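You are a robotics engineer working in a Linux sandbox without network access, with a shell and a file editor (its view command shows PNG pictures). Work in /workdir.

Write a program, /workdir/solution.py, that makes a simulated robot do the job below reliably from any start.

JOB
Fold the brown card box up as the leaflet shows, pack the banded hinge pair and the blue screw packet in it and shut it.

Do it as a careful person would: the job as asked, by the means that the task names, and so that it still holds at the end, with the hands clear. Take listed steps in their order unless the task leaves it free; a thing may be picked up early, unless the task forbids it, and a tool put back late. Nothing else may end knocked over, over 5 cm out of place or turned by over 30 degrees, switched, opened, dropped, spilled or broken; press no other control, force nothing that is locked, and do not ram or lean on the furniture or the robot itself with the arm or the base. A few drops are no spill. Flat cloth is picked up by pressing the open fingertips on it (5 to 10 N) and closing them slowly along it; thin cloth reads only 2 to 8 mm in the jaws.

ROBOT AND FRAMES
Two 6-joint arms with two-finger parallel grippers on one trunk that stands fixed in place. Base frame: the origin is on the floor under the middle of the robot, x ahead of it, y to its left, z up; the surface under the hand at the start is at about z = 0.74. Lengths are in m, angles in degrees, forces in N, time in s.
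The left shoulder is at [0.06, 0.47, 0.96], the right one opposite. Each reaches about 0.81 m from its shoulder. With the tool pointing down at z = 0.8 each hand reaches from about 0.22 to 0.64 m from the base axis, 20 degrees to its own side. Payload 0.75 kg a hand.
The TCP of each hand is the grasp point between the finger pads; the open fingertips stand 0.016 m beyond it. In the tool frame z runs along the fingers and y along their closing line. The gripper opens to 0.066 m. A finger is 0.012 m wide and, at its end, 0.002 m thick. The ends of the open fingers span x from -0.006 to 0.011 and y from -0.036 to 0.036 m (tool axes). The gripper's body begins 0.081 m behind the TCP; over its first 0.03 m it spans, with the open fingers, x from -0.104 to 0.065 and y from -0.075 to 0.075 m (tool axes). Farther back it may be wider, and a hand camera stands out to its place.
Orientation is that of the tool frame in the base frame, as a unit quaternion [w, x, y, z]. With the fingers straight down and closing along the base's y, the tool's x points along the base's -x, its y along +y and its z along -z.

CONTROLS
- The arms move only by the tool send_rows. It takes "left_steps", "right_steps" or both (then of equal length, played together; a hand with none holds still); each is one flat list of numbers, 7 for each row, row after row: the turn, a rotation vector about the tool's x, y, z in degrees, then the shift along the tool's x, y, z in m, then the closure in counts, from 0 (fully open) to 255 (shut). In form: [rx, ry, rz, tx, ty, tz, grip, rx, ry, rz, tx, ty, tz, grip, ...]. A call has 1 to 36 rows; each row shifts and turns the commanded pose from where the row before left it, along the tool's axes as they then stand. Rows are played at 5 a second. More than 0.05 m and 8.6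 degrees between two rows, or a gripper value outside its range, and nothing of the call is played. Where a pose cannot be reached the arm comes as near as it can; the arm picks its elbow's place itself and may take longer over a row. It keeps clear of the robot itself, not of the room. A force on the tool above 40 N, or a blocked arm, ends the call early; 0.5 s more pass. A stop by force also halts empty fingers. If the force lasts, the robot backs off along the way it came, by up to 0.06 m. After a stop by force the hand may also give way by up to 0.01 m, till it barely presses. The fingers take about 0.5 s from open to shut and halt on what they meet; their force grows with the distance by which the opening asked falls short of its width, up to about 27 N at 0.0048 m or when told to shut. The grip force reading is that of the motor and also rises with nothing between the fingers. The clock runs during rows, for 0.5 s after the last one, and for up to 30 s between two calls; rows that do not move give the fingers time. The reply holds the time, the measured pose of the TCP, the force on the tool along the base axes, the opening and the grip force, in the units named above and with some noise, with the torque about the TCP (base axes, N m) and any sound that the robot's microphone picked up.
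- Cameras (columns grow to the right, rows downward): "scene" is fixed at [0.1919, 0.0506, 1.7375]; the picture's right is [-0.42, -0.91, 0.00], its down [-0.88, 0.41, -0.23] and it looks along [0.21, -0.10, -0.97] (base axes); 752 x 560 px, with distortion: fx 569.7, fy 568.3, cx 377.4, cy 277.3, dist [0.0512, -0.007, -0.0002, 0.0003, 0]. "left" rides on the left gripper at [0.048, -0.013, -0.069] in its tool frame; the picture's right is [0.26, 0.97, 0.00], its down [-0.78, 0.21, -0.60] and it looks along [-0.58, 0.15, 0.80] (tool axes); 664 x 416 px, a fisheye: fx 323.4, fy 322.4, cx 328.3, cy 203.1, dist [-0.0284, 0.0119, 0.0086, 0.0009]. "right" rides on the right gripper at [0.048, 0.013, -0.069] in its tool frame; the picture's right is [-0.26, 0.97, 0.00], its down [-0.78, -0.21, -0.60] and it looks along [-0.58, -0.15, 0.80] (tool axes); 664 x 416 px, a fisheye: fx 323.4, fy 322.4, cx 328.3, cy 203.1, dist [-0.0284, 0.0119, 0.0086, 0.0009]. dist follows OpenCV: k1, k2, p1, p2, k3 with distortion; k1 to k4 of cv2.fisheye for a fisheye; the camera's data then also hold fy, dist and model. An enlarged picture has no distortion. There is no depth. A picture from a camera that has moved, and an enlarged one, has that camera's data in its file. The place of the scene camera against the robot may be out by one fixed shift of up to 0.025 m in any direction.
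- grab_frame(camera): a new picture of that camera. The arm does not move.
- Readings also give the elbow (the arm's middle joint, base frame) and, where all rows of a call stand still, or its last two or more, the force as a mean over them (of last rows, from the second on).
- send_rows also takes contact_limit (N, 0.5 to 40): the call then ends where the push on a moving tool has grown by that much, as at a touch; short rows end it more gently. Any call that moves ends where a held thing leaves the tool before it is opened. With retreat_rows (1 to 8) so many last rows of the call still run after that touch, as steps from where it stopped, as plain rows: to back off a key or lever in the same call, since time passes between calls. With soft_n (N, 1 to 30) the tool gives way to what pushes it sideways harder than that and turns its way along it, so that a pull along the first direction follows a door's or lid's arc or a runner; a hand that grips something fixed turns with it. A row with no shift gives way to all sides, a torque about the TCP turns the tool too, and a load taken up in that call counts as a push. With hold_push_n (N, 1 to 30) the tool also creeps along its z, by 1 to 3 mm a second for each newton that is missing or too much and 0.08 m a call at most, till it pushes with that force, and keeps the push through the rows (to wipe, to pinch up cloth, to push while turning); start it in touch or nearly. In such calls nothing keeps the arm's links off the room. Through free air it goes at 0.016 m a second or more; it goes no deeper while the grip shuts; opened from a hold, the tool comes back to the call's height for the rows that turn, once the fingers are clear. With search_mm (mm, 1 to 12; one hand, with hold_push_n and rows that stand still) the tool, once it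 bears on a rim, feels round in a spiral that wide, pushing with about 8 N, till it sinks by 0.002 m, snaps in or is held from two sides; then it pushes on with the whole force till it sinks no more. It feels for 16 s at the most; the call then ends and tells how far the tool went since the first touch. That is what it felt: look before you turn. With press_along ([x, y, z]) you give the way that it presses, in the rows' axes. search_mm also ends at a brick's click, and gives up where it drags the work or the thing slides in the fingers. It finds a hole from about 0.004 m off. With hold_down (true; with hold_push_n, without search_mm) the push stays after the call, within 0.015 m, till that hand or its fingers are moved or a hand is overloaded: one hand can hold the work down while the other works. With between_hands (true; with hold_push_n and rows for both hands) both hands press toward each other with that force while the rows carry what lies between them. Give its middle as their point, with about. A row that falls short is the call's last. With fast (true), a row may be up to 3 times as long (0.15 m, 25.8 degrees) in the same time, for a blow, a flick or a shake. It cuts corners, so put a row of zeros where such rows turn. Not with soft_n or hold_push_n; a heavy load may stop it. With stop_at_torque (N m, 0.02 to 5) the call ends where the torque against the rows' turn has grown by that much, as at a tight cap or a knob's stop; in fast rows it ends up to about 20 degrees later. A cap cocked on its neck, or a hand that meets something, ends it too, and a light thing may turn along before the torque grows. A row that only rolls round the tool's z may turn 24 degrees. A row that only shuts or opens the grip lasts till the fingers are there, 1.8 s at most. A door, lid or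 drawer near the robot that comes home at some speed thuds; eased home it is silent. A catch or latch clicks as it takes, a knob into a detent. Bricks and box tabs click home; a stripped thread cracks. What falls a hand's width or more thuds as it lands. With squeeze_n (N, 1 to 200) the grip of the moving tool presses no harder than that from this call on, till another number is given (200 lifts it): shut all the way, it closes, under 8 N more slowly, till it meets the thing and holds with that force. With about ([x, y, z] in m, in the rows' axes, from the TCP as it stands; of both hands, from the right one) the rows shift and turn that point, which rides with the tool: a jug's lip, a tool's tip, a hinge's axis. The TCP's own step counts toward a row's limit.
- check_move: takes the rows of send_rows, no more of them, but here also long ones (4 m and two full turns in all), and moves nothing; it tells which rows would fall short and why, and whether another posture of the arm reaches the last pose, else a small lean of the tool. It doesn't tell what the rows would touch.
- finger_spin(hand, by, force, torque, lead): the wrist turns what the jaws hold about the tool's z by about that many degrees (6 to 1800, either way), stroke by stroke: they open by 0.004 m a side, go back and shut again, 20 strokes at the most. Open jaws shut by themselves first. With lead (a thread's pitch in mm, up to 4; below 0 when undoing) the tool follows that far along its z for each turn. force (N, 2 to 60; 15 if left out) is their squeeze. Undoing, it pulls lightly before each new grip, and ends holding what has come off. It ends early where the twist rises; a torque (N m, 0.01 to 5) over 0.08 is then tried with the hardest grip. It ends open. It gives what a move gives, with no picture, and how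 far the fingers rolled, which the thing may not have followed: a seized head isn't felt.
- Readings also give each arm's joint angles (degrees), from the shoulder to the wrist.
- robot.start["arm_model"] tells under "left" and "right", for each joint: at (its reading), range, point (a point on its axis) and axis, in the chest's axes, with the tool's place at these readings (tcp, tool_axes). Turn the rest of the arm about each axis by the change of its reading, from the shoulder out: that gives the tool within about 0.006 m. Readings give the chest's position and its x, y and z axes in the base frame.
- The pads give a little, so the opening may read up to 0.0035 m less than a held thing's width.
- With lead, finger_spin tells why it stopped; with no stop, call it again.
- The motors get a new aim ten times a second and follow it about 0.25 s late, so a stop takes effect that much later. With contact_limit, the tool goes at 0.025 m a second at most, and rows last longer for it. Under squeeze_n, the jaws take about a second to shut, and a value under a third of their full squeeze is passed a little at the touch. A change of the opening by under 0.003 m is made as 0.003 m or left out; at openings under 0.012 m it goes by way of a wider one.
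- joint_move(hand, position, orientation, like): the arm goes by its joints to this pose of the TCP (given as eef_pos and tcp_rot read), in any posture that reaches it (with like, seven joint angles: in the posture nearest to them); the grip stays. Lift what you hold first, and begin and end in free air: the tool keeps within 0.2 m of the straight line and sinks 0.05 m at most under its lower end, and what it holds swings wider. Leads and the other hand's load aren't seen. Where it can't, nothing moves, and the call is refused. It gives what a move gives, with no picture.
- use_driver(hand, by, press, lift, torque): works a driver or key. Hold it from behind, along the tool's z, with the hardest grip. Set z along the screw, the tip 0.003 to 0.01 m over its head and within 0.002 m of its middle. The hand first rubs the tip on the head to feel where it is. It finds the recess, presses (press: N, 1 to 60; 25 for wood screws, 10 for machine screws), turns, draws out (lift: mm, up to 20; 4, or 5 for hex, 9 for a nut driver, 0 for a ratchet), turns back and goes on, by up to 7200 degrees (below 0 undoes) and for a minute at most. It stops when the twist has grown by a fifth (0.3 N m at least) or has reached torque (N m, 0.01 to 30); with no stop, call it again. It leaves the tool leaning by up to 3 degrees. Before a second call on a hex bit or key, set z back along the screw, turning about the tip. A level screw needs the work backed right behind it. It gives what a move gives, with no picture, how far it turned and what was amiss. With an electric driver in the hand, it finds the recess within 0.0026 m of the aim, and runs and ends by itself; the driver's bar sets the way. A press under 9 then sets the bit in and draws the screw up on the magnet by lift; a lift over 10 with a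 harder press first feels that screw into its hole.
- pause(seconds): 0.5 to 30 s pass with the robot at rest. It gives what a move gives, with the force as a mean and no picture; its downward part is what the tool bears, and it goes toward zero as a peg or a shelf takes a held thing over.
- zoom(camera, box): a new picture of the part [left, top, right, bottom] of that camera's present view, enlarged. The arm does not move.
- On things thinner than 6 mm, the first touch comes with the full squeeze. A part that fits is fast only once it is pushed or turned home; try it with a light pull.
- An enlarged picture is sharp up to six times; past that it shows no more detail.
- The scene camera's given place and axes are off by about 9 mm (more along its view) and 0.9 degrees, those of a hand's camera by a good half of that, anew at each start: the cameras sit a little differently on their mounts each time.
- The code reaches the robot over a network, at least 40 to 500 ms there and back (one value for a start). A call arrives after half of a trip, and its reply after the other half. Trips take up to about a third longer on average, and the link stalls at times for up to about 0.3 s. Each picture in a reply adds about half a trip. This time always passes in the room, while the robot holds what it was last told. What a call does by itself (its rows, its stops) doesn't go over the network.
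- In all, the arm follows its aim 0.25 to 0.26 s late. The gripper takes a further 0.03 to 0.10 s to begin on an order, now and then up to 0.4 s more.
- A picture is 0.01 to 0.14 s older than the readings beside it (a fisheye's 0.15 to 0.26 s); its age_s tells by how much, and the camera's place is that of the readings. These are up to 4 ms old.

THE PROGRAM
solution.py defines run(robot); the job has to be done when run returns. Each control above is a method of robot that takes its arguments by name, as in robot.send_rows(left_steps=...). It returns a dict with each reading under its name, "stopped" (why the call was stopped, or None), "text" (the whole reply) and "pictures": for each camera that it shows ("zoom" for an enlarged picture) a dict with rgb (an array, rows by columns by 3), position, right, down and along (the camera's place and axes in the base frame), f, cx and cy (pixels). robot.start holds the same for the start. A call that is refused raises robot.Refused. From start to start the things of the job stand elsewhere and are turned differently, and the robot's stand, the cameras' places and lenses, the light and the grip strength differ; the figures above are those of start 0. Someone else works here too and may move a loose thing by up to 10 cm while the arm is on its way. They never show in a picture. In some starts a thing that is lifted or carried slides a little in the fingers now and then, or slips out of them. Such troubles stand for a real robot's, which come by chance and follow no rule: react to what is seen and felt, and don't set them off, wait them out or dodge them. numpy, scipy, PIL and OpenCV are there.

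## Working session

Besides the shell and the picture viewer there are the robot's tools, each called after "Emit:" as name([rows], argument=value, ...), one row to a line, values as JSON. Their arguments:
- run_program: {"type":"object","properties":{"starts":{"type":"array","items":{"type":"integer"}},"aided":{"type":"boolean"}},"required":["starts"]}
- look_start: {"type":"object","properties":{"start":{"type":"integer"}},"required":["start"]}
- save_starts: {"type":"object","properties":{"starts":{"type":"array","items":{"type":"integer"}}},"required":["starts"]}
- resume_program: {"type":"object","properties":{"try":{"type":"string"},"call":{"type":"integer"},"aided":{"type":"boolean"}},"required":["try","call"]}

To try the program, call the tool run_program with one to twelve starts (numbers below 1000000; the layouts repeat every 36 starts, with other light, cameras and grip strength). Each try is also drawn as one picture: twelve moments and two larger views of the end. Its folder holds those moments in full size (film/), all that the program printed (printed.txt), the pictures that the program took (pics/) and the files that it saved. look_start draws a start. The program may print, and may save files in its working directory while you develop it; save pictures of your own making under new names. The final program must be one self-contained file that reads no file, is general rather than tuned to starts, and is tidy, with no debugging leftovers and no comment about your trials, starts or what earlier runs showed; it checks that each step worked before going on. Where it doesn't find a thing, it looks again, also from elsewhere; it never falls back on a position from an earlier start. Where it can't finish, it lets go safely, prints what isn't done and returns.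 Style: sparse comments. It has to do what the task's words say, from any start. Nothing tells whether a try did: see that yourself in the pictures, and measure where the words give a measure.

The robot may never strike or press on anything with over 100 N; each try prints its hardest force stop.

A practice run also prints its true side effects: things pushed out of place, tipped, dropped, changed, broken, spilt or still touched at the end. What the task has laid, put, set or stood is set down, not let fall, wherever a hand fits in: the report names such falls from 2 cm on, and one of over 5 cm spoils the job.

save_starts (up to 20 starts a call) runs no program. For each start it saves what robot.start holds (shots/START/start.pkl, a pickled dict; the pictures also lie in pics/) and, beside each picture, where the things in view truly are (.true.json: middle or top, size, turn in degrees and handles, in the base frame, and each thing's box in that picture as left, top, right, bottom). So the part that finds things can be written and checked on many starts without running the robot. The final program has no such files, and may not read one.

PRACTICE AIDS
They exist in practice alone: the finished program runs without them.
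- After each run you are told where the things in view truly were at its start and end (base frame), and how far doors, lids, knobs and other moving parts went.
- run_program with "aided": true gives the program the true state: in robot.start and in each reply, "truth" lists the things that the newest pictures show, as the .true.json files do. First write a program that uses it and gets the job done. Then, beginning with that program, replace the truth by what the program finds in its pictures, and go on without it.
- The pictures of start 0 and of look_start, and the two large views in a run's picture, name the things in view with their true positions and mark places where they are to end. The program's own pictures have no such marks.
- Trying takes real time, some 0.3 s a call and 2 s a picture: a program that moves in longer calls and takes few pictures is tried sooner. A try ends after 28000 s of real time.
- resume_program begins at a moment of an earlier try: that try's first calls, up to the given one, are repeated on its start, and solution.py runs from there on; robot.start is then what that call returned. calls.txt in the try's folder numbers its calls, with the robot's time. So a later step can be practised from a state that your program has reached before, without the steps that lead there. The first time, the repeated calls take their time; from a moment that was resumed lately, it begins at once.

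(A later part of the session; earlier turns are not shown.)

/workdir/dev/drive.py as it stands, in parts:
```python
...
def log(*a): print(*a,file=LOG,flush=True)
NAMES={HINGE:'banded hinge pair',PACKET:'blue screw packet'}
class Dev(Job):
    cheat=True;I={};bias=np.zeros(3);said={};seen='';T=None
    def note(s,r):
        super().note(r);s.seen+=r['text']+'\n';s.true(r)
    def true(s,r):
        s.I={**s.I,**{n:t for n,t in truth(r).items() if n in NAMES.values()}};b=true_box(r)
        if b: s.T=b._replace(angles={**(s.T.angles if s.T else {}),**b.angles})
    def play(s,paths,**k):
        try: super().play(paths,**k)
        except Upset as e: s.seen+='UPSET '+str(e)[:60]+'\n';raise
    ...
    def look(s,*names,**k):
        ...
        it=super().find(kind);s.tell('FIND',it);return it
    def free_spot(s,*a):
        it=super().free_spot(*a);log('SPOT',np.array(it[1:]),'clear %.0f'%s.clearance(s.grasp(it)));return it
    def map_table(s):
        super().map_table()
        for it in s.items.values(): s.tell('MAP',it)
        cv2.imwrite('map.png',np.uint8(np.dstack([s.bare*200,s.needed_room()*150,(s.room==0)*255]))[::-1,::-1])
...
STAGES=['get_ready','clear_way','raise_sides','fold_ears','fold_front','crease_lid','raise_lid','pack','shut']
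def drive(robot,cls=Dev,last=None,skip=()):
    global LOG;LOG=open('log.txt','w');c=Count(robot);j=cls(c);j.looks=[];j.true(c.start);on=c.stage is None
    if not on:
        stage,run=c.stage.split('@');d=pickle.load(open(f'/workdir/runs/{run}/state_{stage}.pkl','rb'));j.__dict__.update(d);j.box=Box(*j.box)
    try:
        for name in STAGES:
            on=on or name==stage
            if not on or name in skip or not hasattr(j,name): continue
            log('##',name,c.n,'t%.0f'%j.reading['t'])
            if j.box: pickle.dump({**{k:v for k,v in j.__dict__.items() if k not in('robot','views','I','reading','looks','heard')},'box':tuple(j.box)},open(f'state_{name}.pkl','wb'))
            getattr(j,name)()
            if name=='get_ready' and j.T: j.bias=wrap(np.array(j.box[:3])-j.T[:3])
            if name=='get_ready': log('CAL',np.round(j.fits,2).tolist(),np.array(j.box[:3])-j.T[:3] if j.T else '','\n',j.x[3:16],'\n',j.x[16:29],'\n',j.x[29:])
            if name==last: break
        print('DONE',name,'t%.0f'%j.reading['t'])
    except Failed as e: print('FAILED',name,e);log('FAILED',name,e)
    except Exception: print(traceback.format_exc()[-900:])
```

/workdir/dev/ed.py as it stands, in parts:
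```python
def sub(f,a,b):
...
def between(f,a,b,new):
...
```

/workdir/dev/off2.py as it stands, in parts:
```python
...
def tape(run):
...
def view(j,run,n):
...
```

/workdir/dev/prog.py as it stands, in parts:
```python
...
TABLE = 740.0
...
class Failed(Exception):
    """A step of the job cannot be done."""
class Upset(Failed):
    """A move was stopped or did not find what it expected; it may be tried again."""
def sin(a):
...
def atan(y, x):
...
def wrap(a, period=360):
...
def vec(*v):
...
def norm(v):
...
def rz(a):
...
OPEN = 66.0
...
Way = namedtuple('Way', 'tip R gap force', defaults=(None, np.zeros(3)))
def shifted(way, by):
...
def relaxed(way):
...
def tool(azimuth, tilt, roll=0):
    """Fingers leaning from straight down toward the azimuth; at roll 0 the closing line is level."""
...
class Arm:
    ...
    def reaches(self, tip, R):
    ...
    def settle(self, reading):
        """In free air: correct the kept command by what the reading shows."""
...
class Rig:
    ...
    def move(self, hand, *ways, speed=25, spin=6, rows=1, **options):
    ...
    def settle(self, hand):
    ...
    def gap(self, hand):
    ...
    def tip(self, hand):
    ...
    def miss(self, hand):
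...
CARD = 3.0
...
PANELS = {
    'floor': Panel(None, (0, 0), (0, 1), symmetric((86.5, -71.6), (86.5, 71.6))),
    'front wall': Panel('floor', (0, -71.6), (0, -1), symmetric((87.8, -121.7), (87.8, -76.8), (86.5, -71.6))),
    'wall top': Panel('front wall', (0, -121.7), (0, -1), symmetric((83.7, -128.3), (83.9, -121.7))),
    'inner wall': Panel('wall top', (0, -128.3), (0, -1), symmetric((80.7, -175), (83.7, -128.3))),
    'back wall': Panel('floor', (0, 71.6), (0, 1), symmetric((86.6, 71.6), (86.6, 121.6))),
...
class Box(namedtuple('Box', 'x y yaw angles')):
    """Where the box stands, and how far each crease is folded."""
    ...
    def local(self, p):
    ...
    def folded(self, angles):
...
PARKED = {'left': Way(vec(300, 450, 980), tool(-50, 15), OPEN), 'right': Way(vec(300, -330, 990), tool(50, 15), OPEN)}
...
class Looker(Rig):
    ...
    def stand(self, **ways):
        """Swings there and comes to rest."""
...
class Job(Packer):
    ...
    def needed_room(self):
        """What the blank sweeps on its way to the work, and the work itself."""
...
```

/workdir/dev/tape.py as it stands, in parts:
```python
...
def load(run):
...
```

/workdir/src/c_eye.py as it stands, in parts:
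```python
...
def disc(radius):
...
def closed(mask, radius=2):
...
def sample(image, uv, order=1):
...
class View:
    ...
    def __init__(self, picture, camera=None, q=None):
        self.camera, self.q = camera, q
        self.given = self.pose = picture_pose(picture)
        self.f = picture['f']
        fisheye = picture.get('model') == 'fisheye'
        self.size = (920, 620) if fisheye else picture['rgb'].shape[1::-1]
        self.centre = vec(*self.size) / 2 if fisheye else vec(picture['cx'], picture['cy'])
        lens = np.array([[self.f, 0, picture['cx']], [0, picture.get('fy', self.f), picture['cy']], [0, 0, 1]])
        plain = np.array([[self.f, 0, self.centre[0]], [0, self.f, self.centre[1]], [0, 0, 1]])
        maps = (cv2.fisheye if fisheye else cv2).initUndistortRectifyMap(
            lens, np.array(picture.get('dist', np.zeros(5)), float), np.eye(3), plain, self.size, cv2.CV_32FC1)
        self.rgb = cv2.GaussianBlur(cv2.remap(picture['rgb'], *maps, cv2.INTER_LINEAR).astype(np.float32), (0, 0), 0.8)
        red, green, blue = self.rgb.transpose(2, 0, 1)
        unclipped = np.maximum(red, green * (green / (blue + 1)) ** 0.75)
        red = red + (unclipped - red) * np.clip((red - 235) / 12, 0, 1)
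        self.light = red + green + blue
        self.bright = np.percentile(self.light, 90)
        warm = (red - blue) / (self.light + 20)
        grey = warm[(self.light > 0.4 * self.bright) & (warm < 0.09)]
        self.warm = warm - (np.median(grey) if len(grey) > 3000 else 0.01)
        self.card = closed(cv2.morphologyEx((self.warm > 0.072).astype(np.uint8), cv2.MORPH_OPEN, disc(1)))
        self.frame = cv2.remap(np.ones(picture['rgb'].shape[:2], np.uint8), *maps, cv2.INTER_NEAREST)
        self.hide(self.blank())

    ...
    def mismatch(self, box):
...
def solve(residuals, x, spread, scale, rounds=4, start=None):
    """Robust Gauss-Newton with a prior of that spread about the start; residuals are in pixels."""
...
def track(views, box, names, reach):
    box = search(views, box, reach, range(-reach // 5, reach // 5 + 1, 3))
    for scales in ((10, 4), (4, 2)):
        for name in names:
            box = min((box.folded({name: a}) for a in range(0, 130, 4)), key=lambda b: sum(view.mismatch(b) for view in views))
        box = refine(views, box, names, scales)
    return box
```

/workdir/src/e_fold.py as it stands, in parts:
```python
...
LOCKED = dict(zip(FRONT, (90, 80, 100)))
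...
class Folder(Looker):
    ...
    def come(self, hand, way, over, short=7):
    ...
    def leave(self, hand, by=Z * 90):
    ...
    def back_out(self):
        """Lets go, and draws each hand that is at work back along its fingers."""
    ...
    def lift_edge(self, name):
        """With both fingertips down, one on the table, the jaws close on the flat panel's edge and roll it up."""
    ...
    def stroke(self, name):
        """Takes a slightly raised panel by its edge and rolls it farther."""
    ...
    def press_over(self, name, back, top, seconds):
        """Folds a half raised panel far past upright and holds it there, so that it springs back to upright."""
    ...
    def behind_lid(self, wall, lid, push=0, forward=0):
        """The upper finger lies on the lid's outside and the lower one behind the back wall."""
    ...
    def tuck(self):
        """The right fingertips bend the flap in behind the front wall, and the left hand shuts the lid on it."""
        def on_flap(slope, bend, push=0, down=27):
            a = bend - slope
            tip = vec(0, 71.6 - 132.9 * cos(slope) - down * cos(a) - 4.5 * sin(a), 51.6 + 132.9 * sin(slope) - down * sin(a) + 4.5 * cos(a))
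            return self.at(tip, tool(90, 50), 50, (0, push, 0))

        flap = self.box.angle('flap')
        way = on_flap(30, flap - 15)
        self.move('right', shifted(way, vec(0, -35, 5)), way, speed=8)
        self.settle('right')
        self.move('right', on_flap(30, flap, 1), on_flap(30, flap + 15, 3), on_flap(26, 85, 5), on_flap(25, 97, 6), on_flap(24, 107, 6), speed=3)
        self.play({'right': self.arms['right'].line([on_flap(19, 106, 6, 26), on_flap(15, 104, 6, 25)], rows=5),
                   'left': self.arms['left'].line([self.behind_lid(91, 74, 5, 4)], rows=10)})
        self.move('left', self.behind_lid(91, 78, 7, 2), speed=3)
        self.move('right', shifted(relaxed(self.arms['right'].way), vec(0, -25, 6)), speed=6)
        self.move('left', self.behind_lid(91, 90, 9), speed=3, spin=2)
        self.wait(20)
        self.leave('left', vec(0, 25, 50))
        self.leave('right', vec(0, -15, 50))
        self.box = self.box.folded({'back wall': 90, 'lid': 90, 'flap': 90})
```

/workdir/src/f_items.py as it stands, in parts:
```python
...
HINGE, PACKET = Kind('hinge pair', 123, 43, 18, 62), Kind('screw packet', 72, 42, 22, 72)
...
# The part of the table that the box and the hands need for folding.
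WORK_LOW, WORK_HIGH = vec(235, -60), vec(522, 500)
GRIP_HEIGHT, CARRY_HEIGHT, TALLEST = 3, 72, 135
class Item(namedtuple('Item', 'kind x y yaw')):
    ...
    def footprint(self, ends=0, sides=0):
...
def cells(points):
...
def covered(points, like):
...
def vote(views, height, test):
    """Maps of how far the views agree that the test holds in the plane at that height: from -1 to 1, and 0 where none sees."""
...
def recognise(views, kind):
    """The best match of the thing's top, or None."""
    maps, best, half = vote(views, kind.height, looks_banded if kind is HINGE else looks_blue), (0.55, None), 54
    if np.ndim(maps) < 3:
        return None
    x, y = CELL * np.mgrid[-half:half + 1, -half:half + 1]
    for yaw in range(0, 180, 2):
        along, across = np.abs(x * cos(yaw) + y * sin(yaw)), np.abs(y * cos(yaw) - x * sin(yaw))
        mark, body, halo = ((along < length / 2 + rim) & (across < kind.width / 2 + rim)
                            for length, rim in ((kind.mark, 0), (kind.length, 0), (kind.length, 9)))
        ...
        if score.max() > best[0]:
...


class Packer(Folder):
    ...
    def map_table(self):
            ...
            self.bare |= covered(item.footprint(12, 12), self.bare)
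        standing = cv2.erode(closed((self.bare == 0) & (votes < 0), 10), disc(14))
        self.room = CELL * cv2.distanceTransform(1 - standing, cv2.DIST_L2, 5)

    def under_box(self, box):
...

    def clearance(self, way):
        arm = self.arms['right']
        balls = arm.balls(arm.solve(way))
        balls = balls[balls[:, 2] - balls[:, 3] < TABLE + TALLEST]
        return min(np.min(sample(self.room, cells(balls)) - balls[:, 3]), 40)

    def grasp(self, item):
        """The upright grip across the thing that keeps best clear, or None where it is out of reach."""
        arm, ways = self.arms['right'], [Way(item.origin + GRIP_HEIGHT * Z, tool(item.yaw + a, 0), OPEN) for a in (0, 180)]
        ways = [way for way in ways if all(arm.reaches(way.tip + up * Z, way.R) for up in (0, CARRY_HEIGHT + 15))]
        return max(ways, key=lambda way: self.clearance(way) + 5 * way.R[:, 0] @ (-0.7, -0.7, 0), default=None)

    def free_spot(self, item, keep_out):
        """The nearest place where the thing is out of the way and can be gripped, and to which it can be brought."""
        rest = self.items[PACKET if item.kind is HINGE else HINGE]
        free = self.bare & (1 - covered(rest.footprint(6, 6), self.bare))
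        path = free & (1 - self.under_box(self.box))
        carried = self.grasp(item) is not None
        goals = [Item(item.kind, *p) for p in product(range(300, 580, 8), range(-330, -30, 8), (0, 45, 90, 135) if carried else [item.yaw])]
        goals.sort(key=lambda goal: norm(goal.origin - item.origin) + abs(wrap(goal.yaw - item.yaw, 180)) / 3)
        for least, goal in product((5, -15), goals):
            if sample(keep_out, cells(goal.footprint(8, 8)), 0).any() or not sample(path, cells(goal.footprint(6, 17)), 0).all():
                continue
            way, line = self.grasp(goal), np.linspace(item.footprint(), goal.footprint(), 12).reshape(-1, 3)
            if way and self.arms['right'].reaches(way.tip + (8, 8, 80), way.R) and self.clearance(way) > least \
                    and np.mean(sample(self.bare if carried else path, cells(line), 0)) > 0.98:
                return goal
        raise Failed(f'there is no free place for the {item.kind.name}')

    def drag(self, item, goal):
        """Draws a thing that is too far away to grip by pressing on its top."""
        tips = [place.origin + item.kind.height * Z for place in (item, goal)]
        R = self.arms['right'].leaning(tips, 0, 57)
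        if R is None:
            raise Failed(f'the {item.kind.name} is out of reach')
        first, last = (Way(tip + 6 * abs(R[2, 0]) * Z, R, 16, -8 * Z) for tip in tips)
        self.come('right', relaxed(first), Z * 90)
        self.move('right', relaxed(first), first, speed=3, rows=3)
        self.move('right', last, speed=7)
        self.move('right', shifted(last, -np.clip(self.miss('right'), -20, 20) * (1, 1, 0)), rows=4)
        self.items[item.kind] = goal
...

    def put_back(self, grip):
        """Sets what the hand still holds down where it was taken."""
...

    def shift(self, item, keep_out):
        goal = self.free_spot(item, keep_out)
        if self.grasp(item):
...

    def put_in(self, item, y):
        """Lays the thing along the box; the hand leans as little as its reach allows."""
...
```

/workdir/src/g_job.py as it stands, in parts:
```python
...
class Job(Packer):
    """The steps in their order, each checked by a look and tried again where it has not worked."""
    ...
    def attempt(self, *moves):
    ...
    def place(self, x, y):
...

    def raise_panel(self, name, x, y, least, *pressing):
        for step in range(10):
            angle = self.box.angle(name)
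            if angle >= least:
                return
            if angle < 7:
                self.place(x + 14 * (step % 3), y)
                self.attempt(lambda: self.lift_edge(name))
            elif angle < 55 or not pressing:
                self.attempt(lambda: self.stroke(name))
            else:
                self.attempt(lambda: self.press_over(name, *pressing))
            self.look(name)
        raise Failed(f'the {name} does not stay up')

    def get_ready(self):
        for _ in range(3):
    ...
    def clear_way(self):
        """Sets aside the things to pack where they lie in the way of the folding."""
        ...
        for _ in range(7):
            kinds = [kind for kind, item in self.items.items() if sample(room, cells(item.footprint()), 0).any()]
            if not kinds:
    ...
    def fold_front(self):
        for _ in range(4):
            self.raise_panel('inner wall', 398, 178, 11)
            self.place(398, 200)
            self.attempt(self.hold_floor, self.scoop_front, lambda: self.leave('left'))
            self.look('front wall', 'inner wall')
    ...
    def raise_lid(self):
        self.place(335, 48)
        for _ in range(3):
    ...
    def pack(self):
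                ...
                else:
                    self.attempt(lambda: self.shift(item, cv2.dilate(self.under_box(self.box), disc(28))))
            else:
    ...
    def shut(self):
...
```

```bash
cd /workdir; for s in 11 27; do sed -n '/## clear_way/,/## raise_sides/p' runs/040_start$s/log.txt | cut -c1-190; tail -2 runs/040_start$s/log.txt | cut -c1-150; done; cat dev/lay.py; python dev/lay.py 2>/dev/null | head -40
```

```text
## clear_way 46 t145
47 scan/sw |l e[1,0,-1] F[-3,-1,-2] w66/0 @434,248,-7.5
48 scan/st |r e[0,1,1] F[-4,-4,-2] w66/0 @434,248,-7.5
51 scan/st |r e[1,-1,-3] F[2,3,1] w66/0 @434,248,-7.5
54 scan/st |r e[-1,-1,-1] F[3,4,1] w66/0 @435,248,-7.0
MAP 56 hinge [371.  -27.5 106. ] [2.  2.5] 1 z749 tilt0
MAP 56 screw [584. -59.  92.] [0. 3.] 1 z751 tilt0
57 find/st |r e[0,3,0] F[-3,-4,0] w66/0 @435,248,-7.0
FIND 58 hinge [371. -32. 104.] [ 2. -2.] -1 z749 tilt0
SPOT [ 372 -330   90] clear 16
59 carry/sw |r e[0,-1,0] F[-4,-4,0] w66/0 |l e[1,0,-1] F[3,1,2] w66/0 @434,248,-7.0
60 carry/mo |r e[1,0,0] F[1,1,2] w66/0 @434,248,-7.0
61 carry/mo |r e[1,0,0] F[0,1,2] w66/0 @434,248,-7.0
62 carry/mo |r e[0,0,-1] F[-1,-1,6] w43/24 @434,248,-7.0
63 carry/mo |r e[-2,0,-3] F[2,2,-6] w43/24 @434,248,-7.0
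64 carry/mo |r e[0,1,-2] F[4,1,-4] w43/24 @435,248,-7.0
65 carry/mo |r e[-1,-1,0] F[4,1,-4] w43/24 @435,248,-7.0
66 carry/mo |r e[0,0,1] F[0,-1,-1] w43/24 @435,248,-7.0
67 carry/mo |r e[1,1,-1] F[-6,-2,2] w43/24 @435,248,-7.0
68 carry/mo |r e[1,1,-1] F[0,-1,1] w54/0 @435,248,-7.0
69 carry/mo |r e[2,3,3] F[0,0,-3] w54/0 @435,248,-7.0
70 find/st |r e[1,1,2] F[2,2,-1] w66/0 @434,248,-7.5
FIND 71 hinge [ 372.5 -326.    90. ] [3.5 2. ] -1 z749 tilt0
## raise_sides 71 t202
LOOK 532 t1402 [0.1 2.1 0.3] fw52-2 wt35+20 iw72-16  agree 0.84
FAILED fold_front the front wall does not lock
## clear_way 45 t134
46 scan/sw |l e[1,1,0] F[-3,0,-2] w66/0 @423,286,-8.7
47 scan/st |r e[-3,1,-1] F[-4,-5,-3] w66/0 @423,286,-8.7
50 scan/st |r e[3,0,0] F[2,5,1] w66/0 @423,286,-8.7
53 scan/st |r e[0,0,2] F[4,3,1] w66/0 @423,286,-8.7
MAP 55 hinge [359.  -12.5 118. ] [5.  1.5] -2 z749 tilt0
MAP 55 screw [513.5 -74.   32. ] [2.5 1. ] 3 z751 tilt0
56 find/st |r e[1,0,-1] F[-4,-5,-1] w66/0 @423,286,-8.7
FIND 57 screw [507.5 -80.   28. ] [-3.5 -5. ] -1 z751 tilt0
SPOT [ 548 -242   28] clear 8
58 drag/sw |r e[-1,-1,0] F[-8,-5,0] w16/0 |l e[2,-1,1] F[3,0,1] w66/0 @423,286,-9.0
59 drag/mo |r e[-1,0,-1] F[2,1,2] w16/0 @423,286,-9.0
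60 drag/mo |r e[-6,-2,-10] F[1,1,1] w16/0 @423,286,-9.0
61 drag/mo |r e[-6,-2,-14] F[3,1,0] w16/0 @423,286,-9.0
62 drag/mo |r e[-7,-3,-10] F[-4,-2,1] w16/0 @423,286,-9.0
63 drag/mo |r e[0,-1,1] F[-1,-1,-1] w16/0 @423,286,-8.7
64 find/st |r e[-3,-2,1] F[3,1,-1] w66/0 @423,286,-9.0
66 scan/sw |l e[0,0,0] F[3,2,1] w66/0 @423,286,-9.0
67 scan/st |r e[2,-1,-5] F[-4,-3,-2] w66/0 @423,286,-8.7
70 scan/st |r e[1,2,-4] F[3,4,2] w66/0 @423,286,-8.7
73 scan/st |r e[1,-1,0] F[3,3,2] w66/0 @423,286,-8.7
76 find/st |r e[-2,1,-4] F[-6,-6,-2] w66/0 @423,286,-8.7
FIND 77 screw [600.5 -54.5  30. ] [-2.5 -4.5] 0 z751 tilt0
78 find/st |r e[-2,0,2] F[3,5,0] w66/0 @423,286,-8.7
FIND 79 hinge [356. -17. 122.] [ 2. -3.] 2 z749 tilt0
FAILED clear_way there is no free place for the hinge pair
FIND 79 hinge [356. -17. 122.] [ 2. -3.] 2 z749 tilt0
FAILED clear_way there is no free place for the hinge pair
import sys;sys.path.insert(0,'/workdir/dev')
from boxm import *
import glob
def things(st):
    T={}
    for f in glob.glob(f'/workdir/shots/{st}/pics/*.true.json'):
        d=json.load(open(f));d=d if isinstance(d,list) else d.get('things',d)
        for t in d: T[t['name']]=t
    return T
if __name__=='__main__':
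  ims=[]
  for st in range(36):
    T=things(st);S=pickle.load(open(f'/workdir/shots/{st}/start.pkl','rb'))
    im=np.full((260,380,3),255,np.uint8);f=lambda P:np.array([[ (0.65-p[1])*330,(0.85-p[0])*330] for p in P]).astype(np.int32)
    bc,bR,yaw=true_box(list(T.values()))
    for n,p in PAN.items(): cv2.polylines(im,[f([bc+bR@[x/1000,y/1000,0] for x,y in p[3]])],True,(30,90,160),1)
    for n,t in T.items():
        if n.startswith('brown') or 'size' not in t or 'centre' not in t: continue
        R=rz(t['yaw']);s=np.array(t['size'])/2;c=np.array(t['centre'])
        col={'banded hinge pair':(0,150,0),'blue screw packet':(255,0,0),'leaflet':(0,0,255)}.get(n,(120,120,120))
        cv2.polylines(im,[f([c+R@(s*[a,b,0]) for a,b in((1,1),(1,-1),(-1,-1),(-1,1))])],True,col,1)
    r=T.get('steel rod')
    if r and r['centre'][1]>-.5: x,y,_=r['centre'];cv2.polylines(im,[f([(x-.21,-.6),(x-.21,y+.73),(.9,y+.73)])],False,(0,0,0),1)
    for h in SG: cv2.circle(im,tuple(f([S[h+'_eef_pos']])[0]),3,(255,0,255),-1)
    cv2.drawMarker(im,tuple(f([(0.38,0.0)])[0]),(0,0,0),0,8)
    cv2.putText(im,f'{st} {bc[0]:.2f} {bc[1]:.2f} {yaw:.0f}',(3,14),0,.45,(0,0,0),1);cv2.rectangle(im,(0,0),(379,259),(200,200,200));ims.append(im)
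  cv2.imwrite('/tmp/a.png',np.vstack([np.hstack(ims[i:i+5]+[ims[0]*0]*(5-len(ims[i:i+5]))) for i in range(0,36,5)]))
```

View /tmp/a.png

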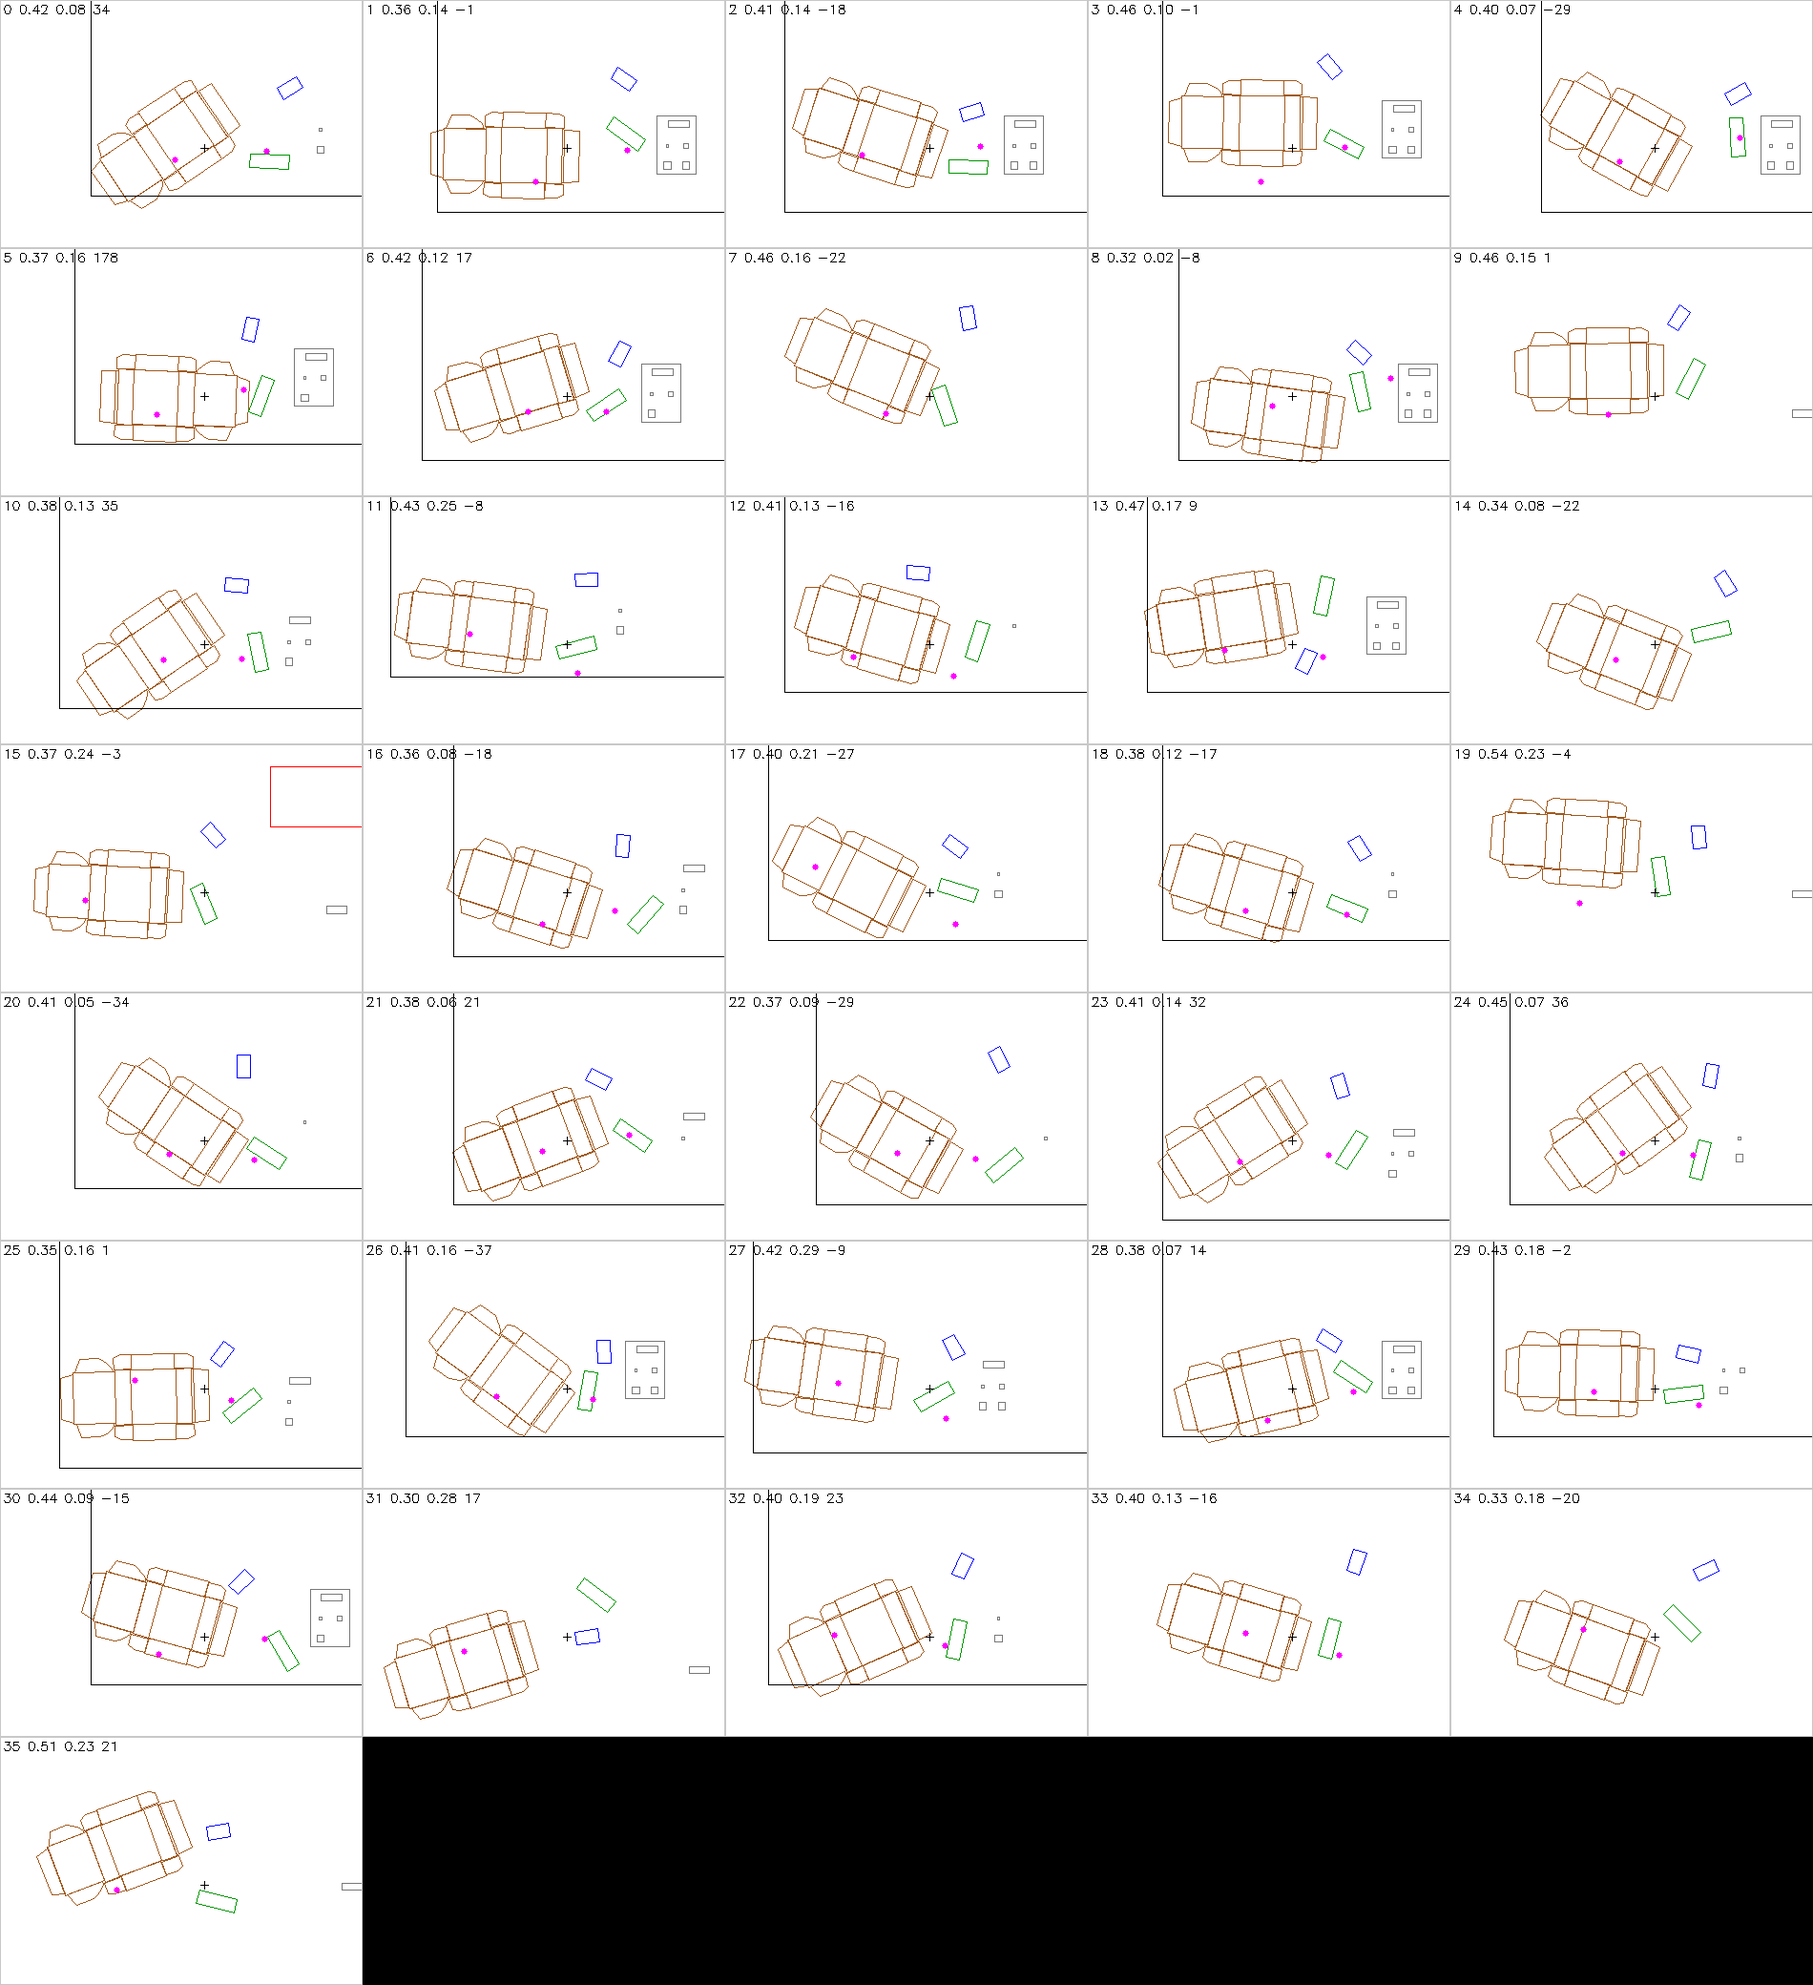

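View /workdir/shots/27/pics/000_scene.png

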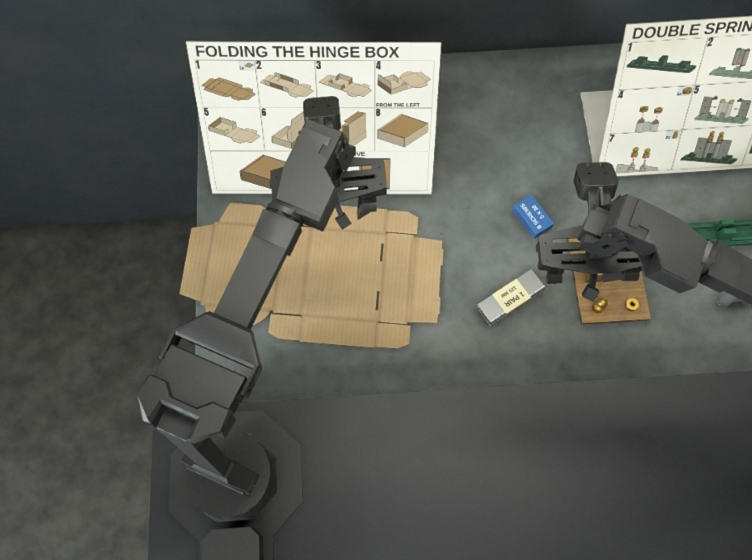

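```bash
cd /workdir; python - <<'E'
import sys;sys.path.insert(0,'dev')
from ed import *
sub('src/c_eye.py',"np.clip((red - 235) / 12, 0, 1)","np.clip((red - 212) / 12, 0, 1)")
sub('src/c_eye.py',"""            box = min((box.folded({name: a}) for a in range(0, 130, 4)), key=lambda b: sum(view.mismatch(b) for view in views))
""","""            angles = range(0, 130 if name == 'inner wall' else 93 if name == 'lid' else 101, 4)
            box = min((box.folded({name: a}) for a in angles), key=lambda b: sum(view.mismatch(b) for view in views))
""")
sub('src/e_fold.py',"self.behind_lid(91, 90, 9)","self.behind_lid(91, 90, 7)")
f='src/f_items.py'
sub(f,"WORK_LOW, WORK_HIGH = vec(235, -60), vec(522, 500)","WORK_LOW, WORK_HIGH = vec(235, -38), vec(522, 500)")
sub(f,"vote(views, kind.height, looks","vote(views, 0.8 * kind.height, looks")
sub(f,"""        standing = cv2.erode(closed((self.bare == 0) & (votes < 0), 10), disc(14))
""","""        foreign = (self.bare == 0) & (votes < 0)
        front_edge = np.argmax(self.bare[:, 90:400].mean(1) > 0.5)
        foreign[:front_edge + 6] = False
        standing = cv2.erode(closed(foreign, 10), disc(14))
""")
between(f,"    def clearance(self, way):","    def put_back(",'''    def clearance(self, way):
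        """How far the hand stays from the tray and from whatever else stands on the table."""
        arm = self.arms['right']
        balls = arm.balls(arm.solve(way))
        others = np.hypot(sample(self.room, cells(balls)), np.maximum(balls[:, 2] - TABLE - TALLEST, 0))
        walls = 55 if self.box.angle('far side') else CARD
        tray = np.linalg.norm(np.maximum(np.abs(self.box.local(balls[:, :3])) - (88, 73, walls), 0), axis=1)
        return min(np.min(np.minimum(others, tray) - balls[:, 3]), 40)

    def grasp(self, item, least=-10):
        """The upright grip across the thing that keeps best clear, or None where there is none."""
        arm, ways = self.arms['right'], [Way(item.origin + GRIP_HEIGHT * Z, tool(item.yaw + a, 0), OPEN) for a in (0, 180)]
        ways = [way for way in ways if all(arm.reaches(way.tip + up * Z, way.R) for up in (0, CARRY_HEIGHT + 15)) and self.clearance(way) > least]
        return max(ways, key=lambda way: self.clearance(way) + 5 * way.R[:, 0] @ (-0.7, -0.7, 0), default=None)

    def drag_ways(self, item, goal, least):
        """The most upright hand that presses on the thing's top and keeps clear all the way to the goal, or None."""
        arm, tips = self.arms['right'], np.linspace(item.origin, goal.origin, 7) + item.kind.height * Z
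        out = atan(*(item.origin - arm.shoulder)[1::-1])
        for tilt, skew in product(range(0, 58, 4), (0, -15, 15, -30, 30, -45)):
            ways = [Way(tip + 6 * sin(tilt) * Z, tool(out + skew, tilt), 16, -8 * Z) for tip in tips]
            if all(arm.reaches(way.tip + up * Z, way.R) for way in ways[::6] for up in (90, 0)) and all(self.clearance(way) > least for way in ways):
                return ways[::6]

    def free_spots(self, item, keep_out, turns):
        """Places on the bare table where the thing is out of the way and the fingers fit beside it, nearest first."""
        rest = self.items[PACKET if item.kind is HINGE else HINGE]
        free = self.bare & (1 - covered(rest.footprint(6, 6), self.bare)) & (1 - self.under_box(self.box))
        goals = [Item(item.kind, *p) for p in product(range(268, 580, 8), range(-400, 20, 8), turns)]
        goals.sort(key=lambda goal: norm(goal.origin - item.origin) + abs(wrap(goal.yaw - item.yaw, 180)) / 3)
        return [goal for goal in goals if norm(goal.origin - self.arms['right'].shoulder) < 612
                and not sample(keep_out, cells(goal.footprint(8, 20)), 0).any() and sample(free, cells(goal.footprint(6, 17)), 0).all()], free

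    def shift(self, item, keep_out):
        """Carries the thing to a free place, or draws it to where it can be gripped."""
        carried = self.grasp(item) is not None
        if not carried and self.box.angle('far side') == 0:
            keep_out = self.under_box(self.box)
        goals, free = self.free_spots(item, keep_out, (0, 45, 90, 135) if carried else [item.yaw])
        for least, goal in product((12, 4, -4), goals):
            down, line = self.grasp(goal, least), cells(np.linspace(item.footprint(), goal.footprint(), 12).reshape(-1, 3))
            if down and carried and sample(self.room, line).min() > 0:
                return self.carry(item, goal, down)
            ways = down and not carried and np.mean(sample(free, line, 0)) > 0.98 and self.drag_ways(item, goal, least)
            if ways:
                return self.drag(goal, *ways)
        raise Failed(f'there is no free place for the {item.kind.name}')

    def drag(self, goal, first, last):
        self.come('right', relaxed(first), Z * 90)
        self.move('right', relaxed(first), first, speed=3, rows=3)
        if self.miss('right')[2] < -7:
            raise Upset(f'the {goal.kind.name} is not under the fingers')
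        self.move('right', last, speed=7)
        self.move('right', shifted(last, -np.clip(self.miss('right'), -20, 20) * (1, 1, 0)), rows=4)
        self.items[goal.kind] = goal
        self.leave('right')

    def pick(self, item):
        """Looks at the thing once more from right above, and grips it."""
        grip = self.grasp(item)
        self.stand(right=shifted(grip, (CARRY_HEIGHT + 15) * Z), left=PARKED['left'])
        seen = recognise([self.view('right')], item.kind)
        if not seen or norm(seen.origin - item.origin) > 15:
            raise Upset(f'the {item.kind.name} has been moved')
        grip = Way(seen.origin + GRIP_HEIGHT * Z, rz(wrap(seen.yaw - item.yaw, 180)) @ grip.R, OPEN)
        self.move('right', shifted(grip, 30 * Z), speed=13)
        self.settle('right')
        self.move('right', grip, speed=6)
        if self.miss('right')[2] > 7:
            raise Upset('a finger has landed on something')
        self.move('right', grip._replace(gap=0), rows=7, squeeze_n=200)
        if not 14 < self.gap('right') < 50:
            raise Upset(f'the {item.kind.name} is not in the grip')
        return grip

    def carry(self, item, goal, down):
        """Grips the thing, and sets it down at that way."""
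        grip, up, down = self.pick(item), CARRY_HEIGHT * Z, down._replace(gap=0)
        width = self.gap('right')
        try:
            for way, speed in ((shifted(grip._replace(gap=0), up), 10), (shifted(down, up), 18), (shifted(down, up), 5), (shifted(down, 9 * Z), 8)):
                self.move('right', way, speed=speed, carrying=True)
                self.settle('right')
                if self.gap('right') < 8:
                    raise Upset(f'the {item.kind.name} has slipped out')
            self.move('right', down._replace(force=-4 * Z), speed=2, rows=5)
            if self.miss('right')[2] > 11:
                raise Upset(f'the {item.kind.name} does not reach the bottom')
        except Upset:
            self.put_back(grip)
            raise
        self.items[item.kind] = goal
        self.move('right', down._replace(gap=width + 11), rows=5)
        self.leave('right', -100 * down.R[:, 2])

''')
between(f,"    def shift(self, item, keep_out):\n        goal = self.free_spot","    def put_in(","")
g='src/g_job.py'
between(g,"    def raise_panel(","    def get_ready(",'''    def raise_panel(self, name, x, y, least, *pressing):
        """A small rise is hard to see, so a stroke follows each lift and shows whether it has worked."""
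        for step in range(8):
            angle = self.box.angle(name)
            if angle >= least:
                return
            if angle < 28:
                self.place(x + 14 * (step % 3), y)
                self.attempt(lambda: self.lift_edge(name))
                self.box = self.box.folded({name: 19})
                self.look()
            self.attempt(lambda: self.stroke(name) if angle < 55 or not pressing else self.press_over(name, *pressing))
            self.look(name)
        raise Failed(f'the {name} does not stay up')

''')
sub(g,"cells(item.footprint()), 0).any()]","cells(item.footprint(2, 14)), 0).any()]")
sub(g,"""        for _ in range(4):
            self.raise_panel('inner wall', 398, 178, 11)
            self.place(398, 200)
""","""        for step in range(6):
            if self.box.angle('inner wall') < 9:
                self.place(398 + 14 * (step % 3), 178)
                self.attempt(lambda: self.lift_edge('inner wall'))
                self.look('inner wall')
                if self.box.angle('inner wall') < 9:
                    continue
            self.place(398, 200)
""")
sub(g,"self.shift(item, cv2.dilate(self.under_box(self.box), disc(28)))","self.shift(item, self.under_box(self.box))")
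sub(g,"self.place(335, 48)","self.place(335, 55)")
open(g,'a').write('''

STEPS = {
    'find the flat box': Job.get_ready,
    'make room for folding': Job.clear_way,
    'raise the sides': Job.raise_sides,
    'turn the ears in': Job.fold_ears,
    'fold and lock the front wall': Job.fold_front,
    "crease the lid's flap and wings": Job.crease_lid,
    'raise the back wall': Job.raise_lid,
    'pack the hinge pair and the screw packet': Job.pack,
    'shut the lid': Job.shut}


def run(robot):
    job, todo = Job(robot), list(STEPS)
    try:
        while todo:
            STEPS[todo[0]](job)
            todo.pop(0)
        print('The box is folded, packed and shut.')
    except (Failed, robot.Refused) as trouble:
        job.back_out()
        print(f"Stopped: {trouble}. Not done: {', '.join(todo)}.")
''')
d='dev/drive.py'
between(d,"    def free_spot(","    def map_table(",'''    def carry(s,item,goal,down):
        log('CARRY to',np.array(goal[1:]),'clear %.0f from %.0f'%(s.clearance(down),s.clearance(s.grasp(item))));super().carry(item,goal,down)
    def drag(s,goal,a,b):
        log('DRAG to',np.array(goal[1:]),'tool z',a.R[:,2],'clear %.0f %.0f'%(s.clearance(a),s.clearance(b)));super().drag(goal,a,b)
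    def pick(s,item):
        g=super().pick(item);t=s.I.get(NAMES[item.kind])
        if t: log('PICK moved',(g.tip-item.origin)[:2],'off',(g.tip[:2]-s.bias[:2]-1000*np.array(t['centre'][:2]))@g.R[:2,:2])
        return g
''')
sub(d,"    cheat=True;","    cheat=False;")
sub(d,"if name==last: break","if name==last: break\n        if extra: extra(j)")
sub(d,"last=None,skip=()","last=None,skip=(),extra=None")
E
python dev/build.py; cd dev; cat > t20.py <<'E'
from off2 import *
import time
for run in sys.argv[1:]:
    j=job(run);T=tape(run);L=open(glob.glob(f'/workdir/runs/{run}*/log.txt')[0]).read().split('\n');n=int([l for l in L if l.startswith('MAP')][0].split()[1])
    V=[view(j,run,i) for i in range(n-8,n+1) if T[i][0]=='grab_frame'];j.scan=lambda:V;j.box=Box(*pickle.load(open(glob.glob(f'/workdir/runs/{run}*/state_clear_way.pkl')[0],'rb'))['box'])
    j.attempt=lambda f:f();j.find=lambda k:j.items[k]
    def carry(item,goal,down): print(' carry',item.kind.name,np.array(item[1:]),np.array(goal[1:]),'clear %.0f from %.0f'%(j.clearance(down),j.clearance(j.grasp(item))));j.items[item.kind]=goal
    def drag(goal,a,b): print(' drag',goal.kind.name,a.tip,np.array(goal[1:]),a.R[:,2],'clear %.0f %.0f'%(j.clearance(a),j.clearance(b)));j.items[goal.kind]=goal
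    j.carry,j.drag=carry,drag;t=time.time();print(run)
    try:
        j.clear_way();j.box=Box(338,52,2,{**LOCKED,'far side':90,'near side':90,'back wall':33,'near wing':95,'far wing':95,**{n:90 for n in PANELS if 'ear' in n}});print(' pack')
        for k in(HINGE,PACKET):
            if not j.grasp(j.items[k]): j.shift(j.items[k],j.under_box(j.box))
            print(' ',k.name,'clear %.0f'%j.clearance(j.grasp(j.items[k])));j.items[k]=Item(k,338,40,0)
    except Failed as e: print(' FAILED',e)
    print(' %.0fs'%(time.time()-t))
E
python t20.py 040_start0 040_start11 040_start12 040_start27
```

```text
040_start0
 pack
  hinge pair clear 40
  screw packet clear 34
 2s
040_start11
 carry hinge pair [371.  -27.5 106. ] [372 -88   0] clear 21 from 37
 pack
  hinge pair clear 21
 drag screw packet [579.5 -60.5 765.9] [460 -64  92] [ 0.6 -0.1 -0.8] clear 19 6
  screw packet clear 11
 4s
040_start12
 pack
  hinge pair clear 27
 FAILED there is no free place for the screw packet
 22s
040_start27
 FAILED there is no free place for the screw packet
 3s
```

```bash
cd /workdir/dev; cat >> off2.py <<'E'
def plot_map(j,room=None):
    im=np.uint8(np.dstack([j.bare*160,(j.needed_room() if room is None else room)*90,(j.room==0)*255]))
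    for it in j.items.values(): im[covered(it.footprint(),j.bare)>0]=255
    im=np.ascontiguousarray(im[::-1,::-1])
    for x in range(200,760,100):
        for y in range(-400,330,100): cv2.drawMarker(im,(int(im.shape[1]-(y+470)/CELL),int(im.shape[0]-(x-170)/CELL)),(0,255,255),0,9 if y else 20)
    return im
E
sed -i "s/^    j.carry,j.drag=carry,drag;/    j.map_table();ims.append(plot_map(j));j.carry,j.drag=carry,drag;/; s/^import time/import time;ims=[]/" t20.py; echo "sheet(ims)" >> t20.py; python t20.py 040_start11 040_start12 040_start27 >/dev/null
```

```text
(no output)
```

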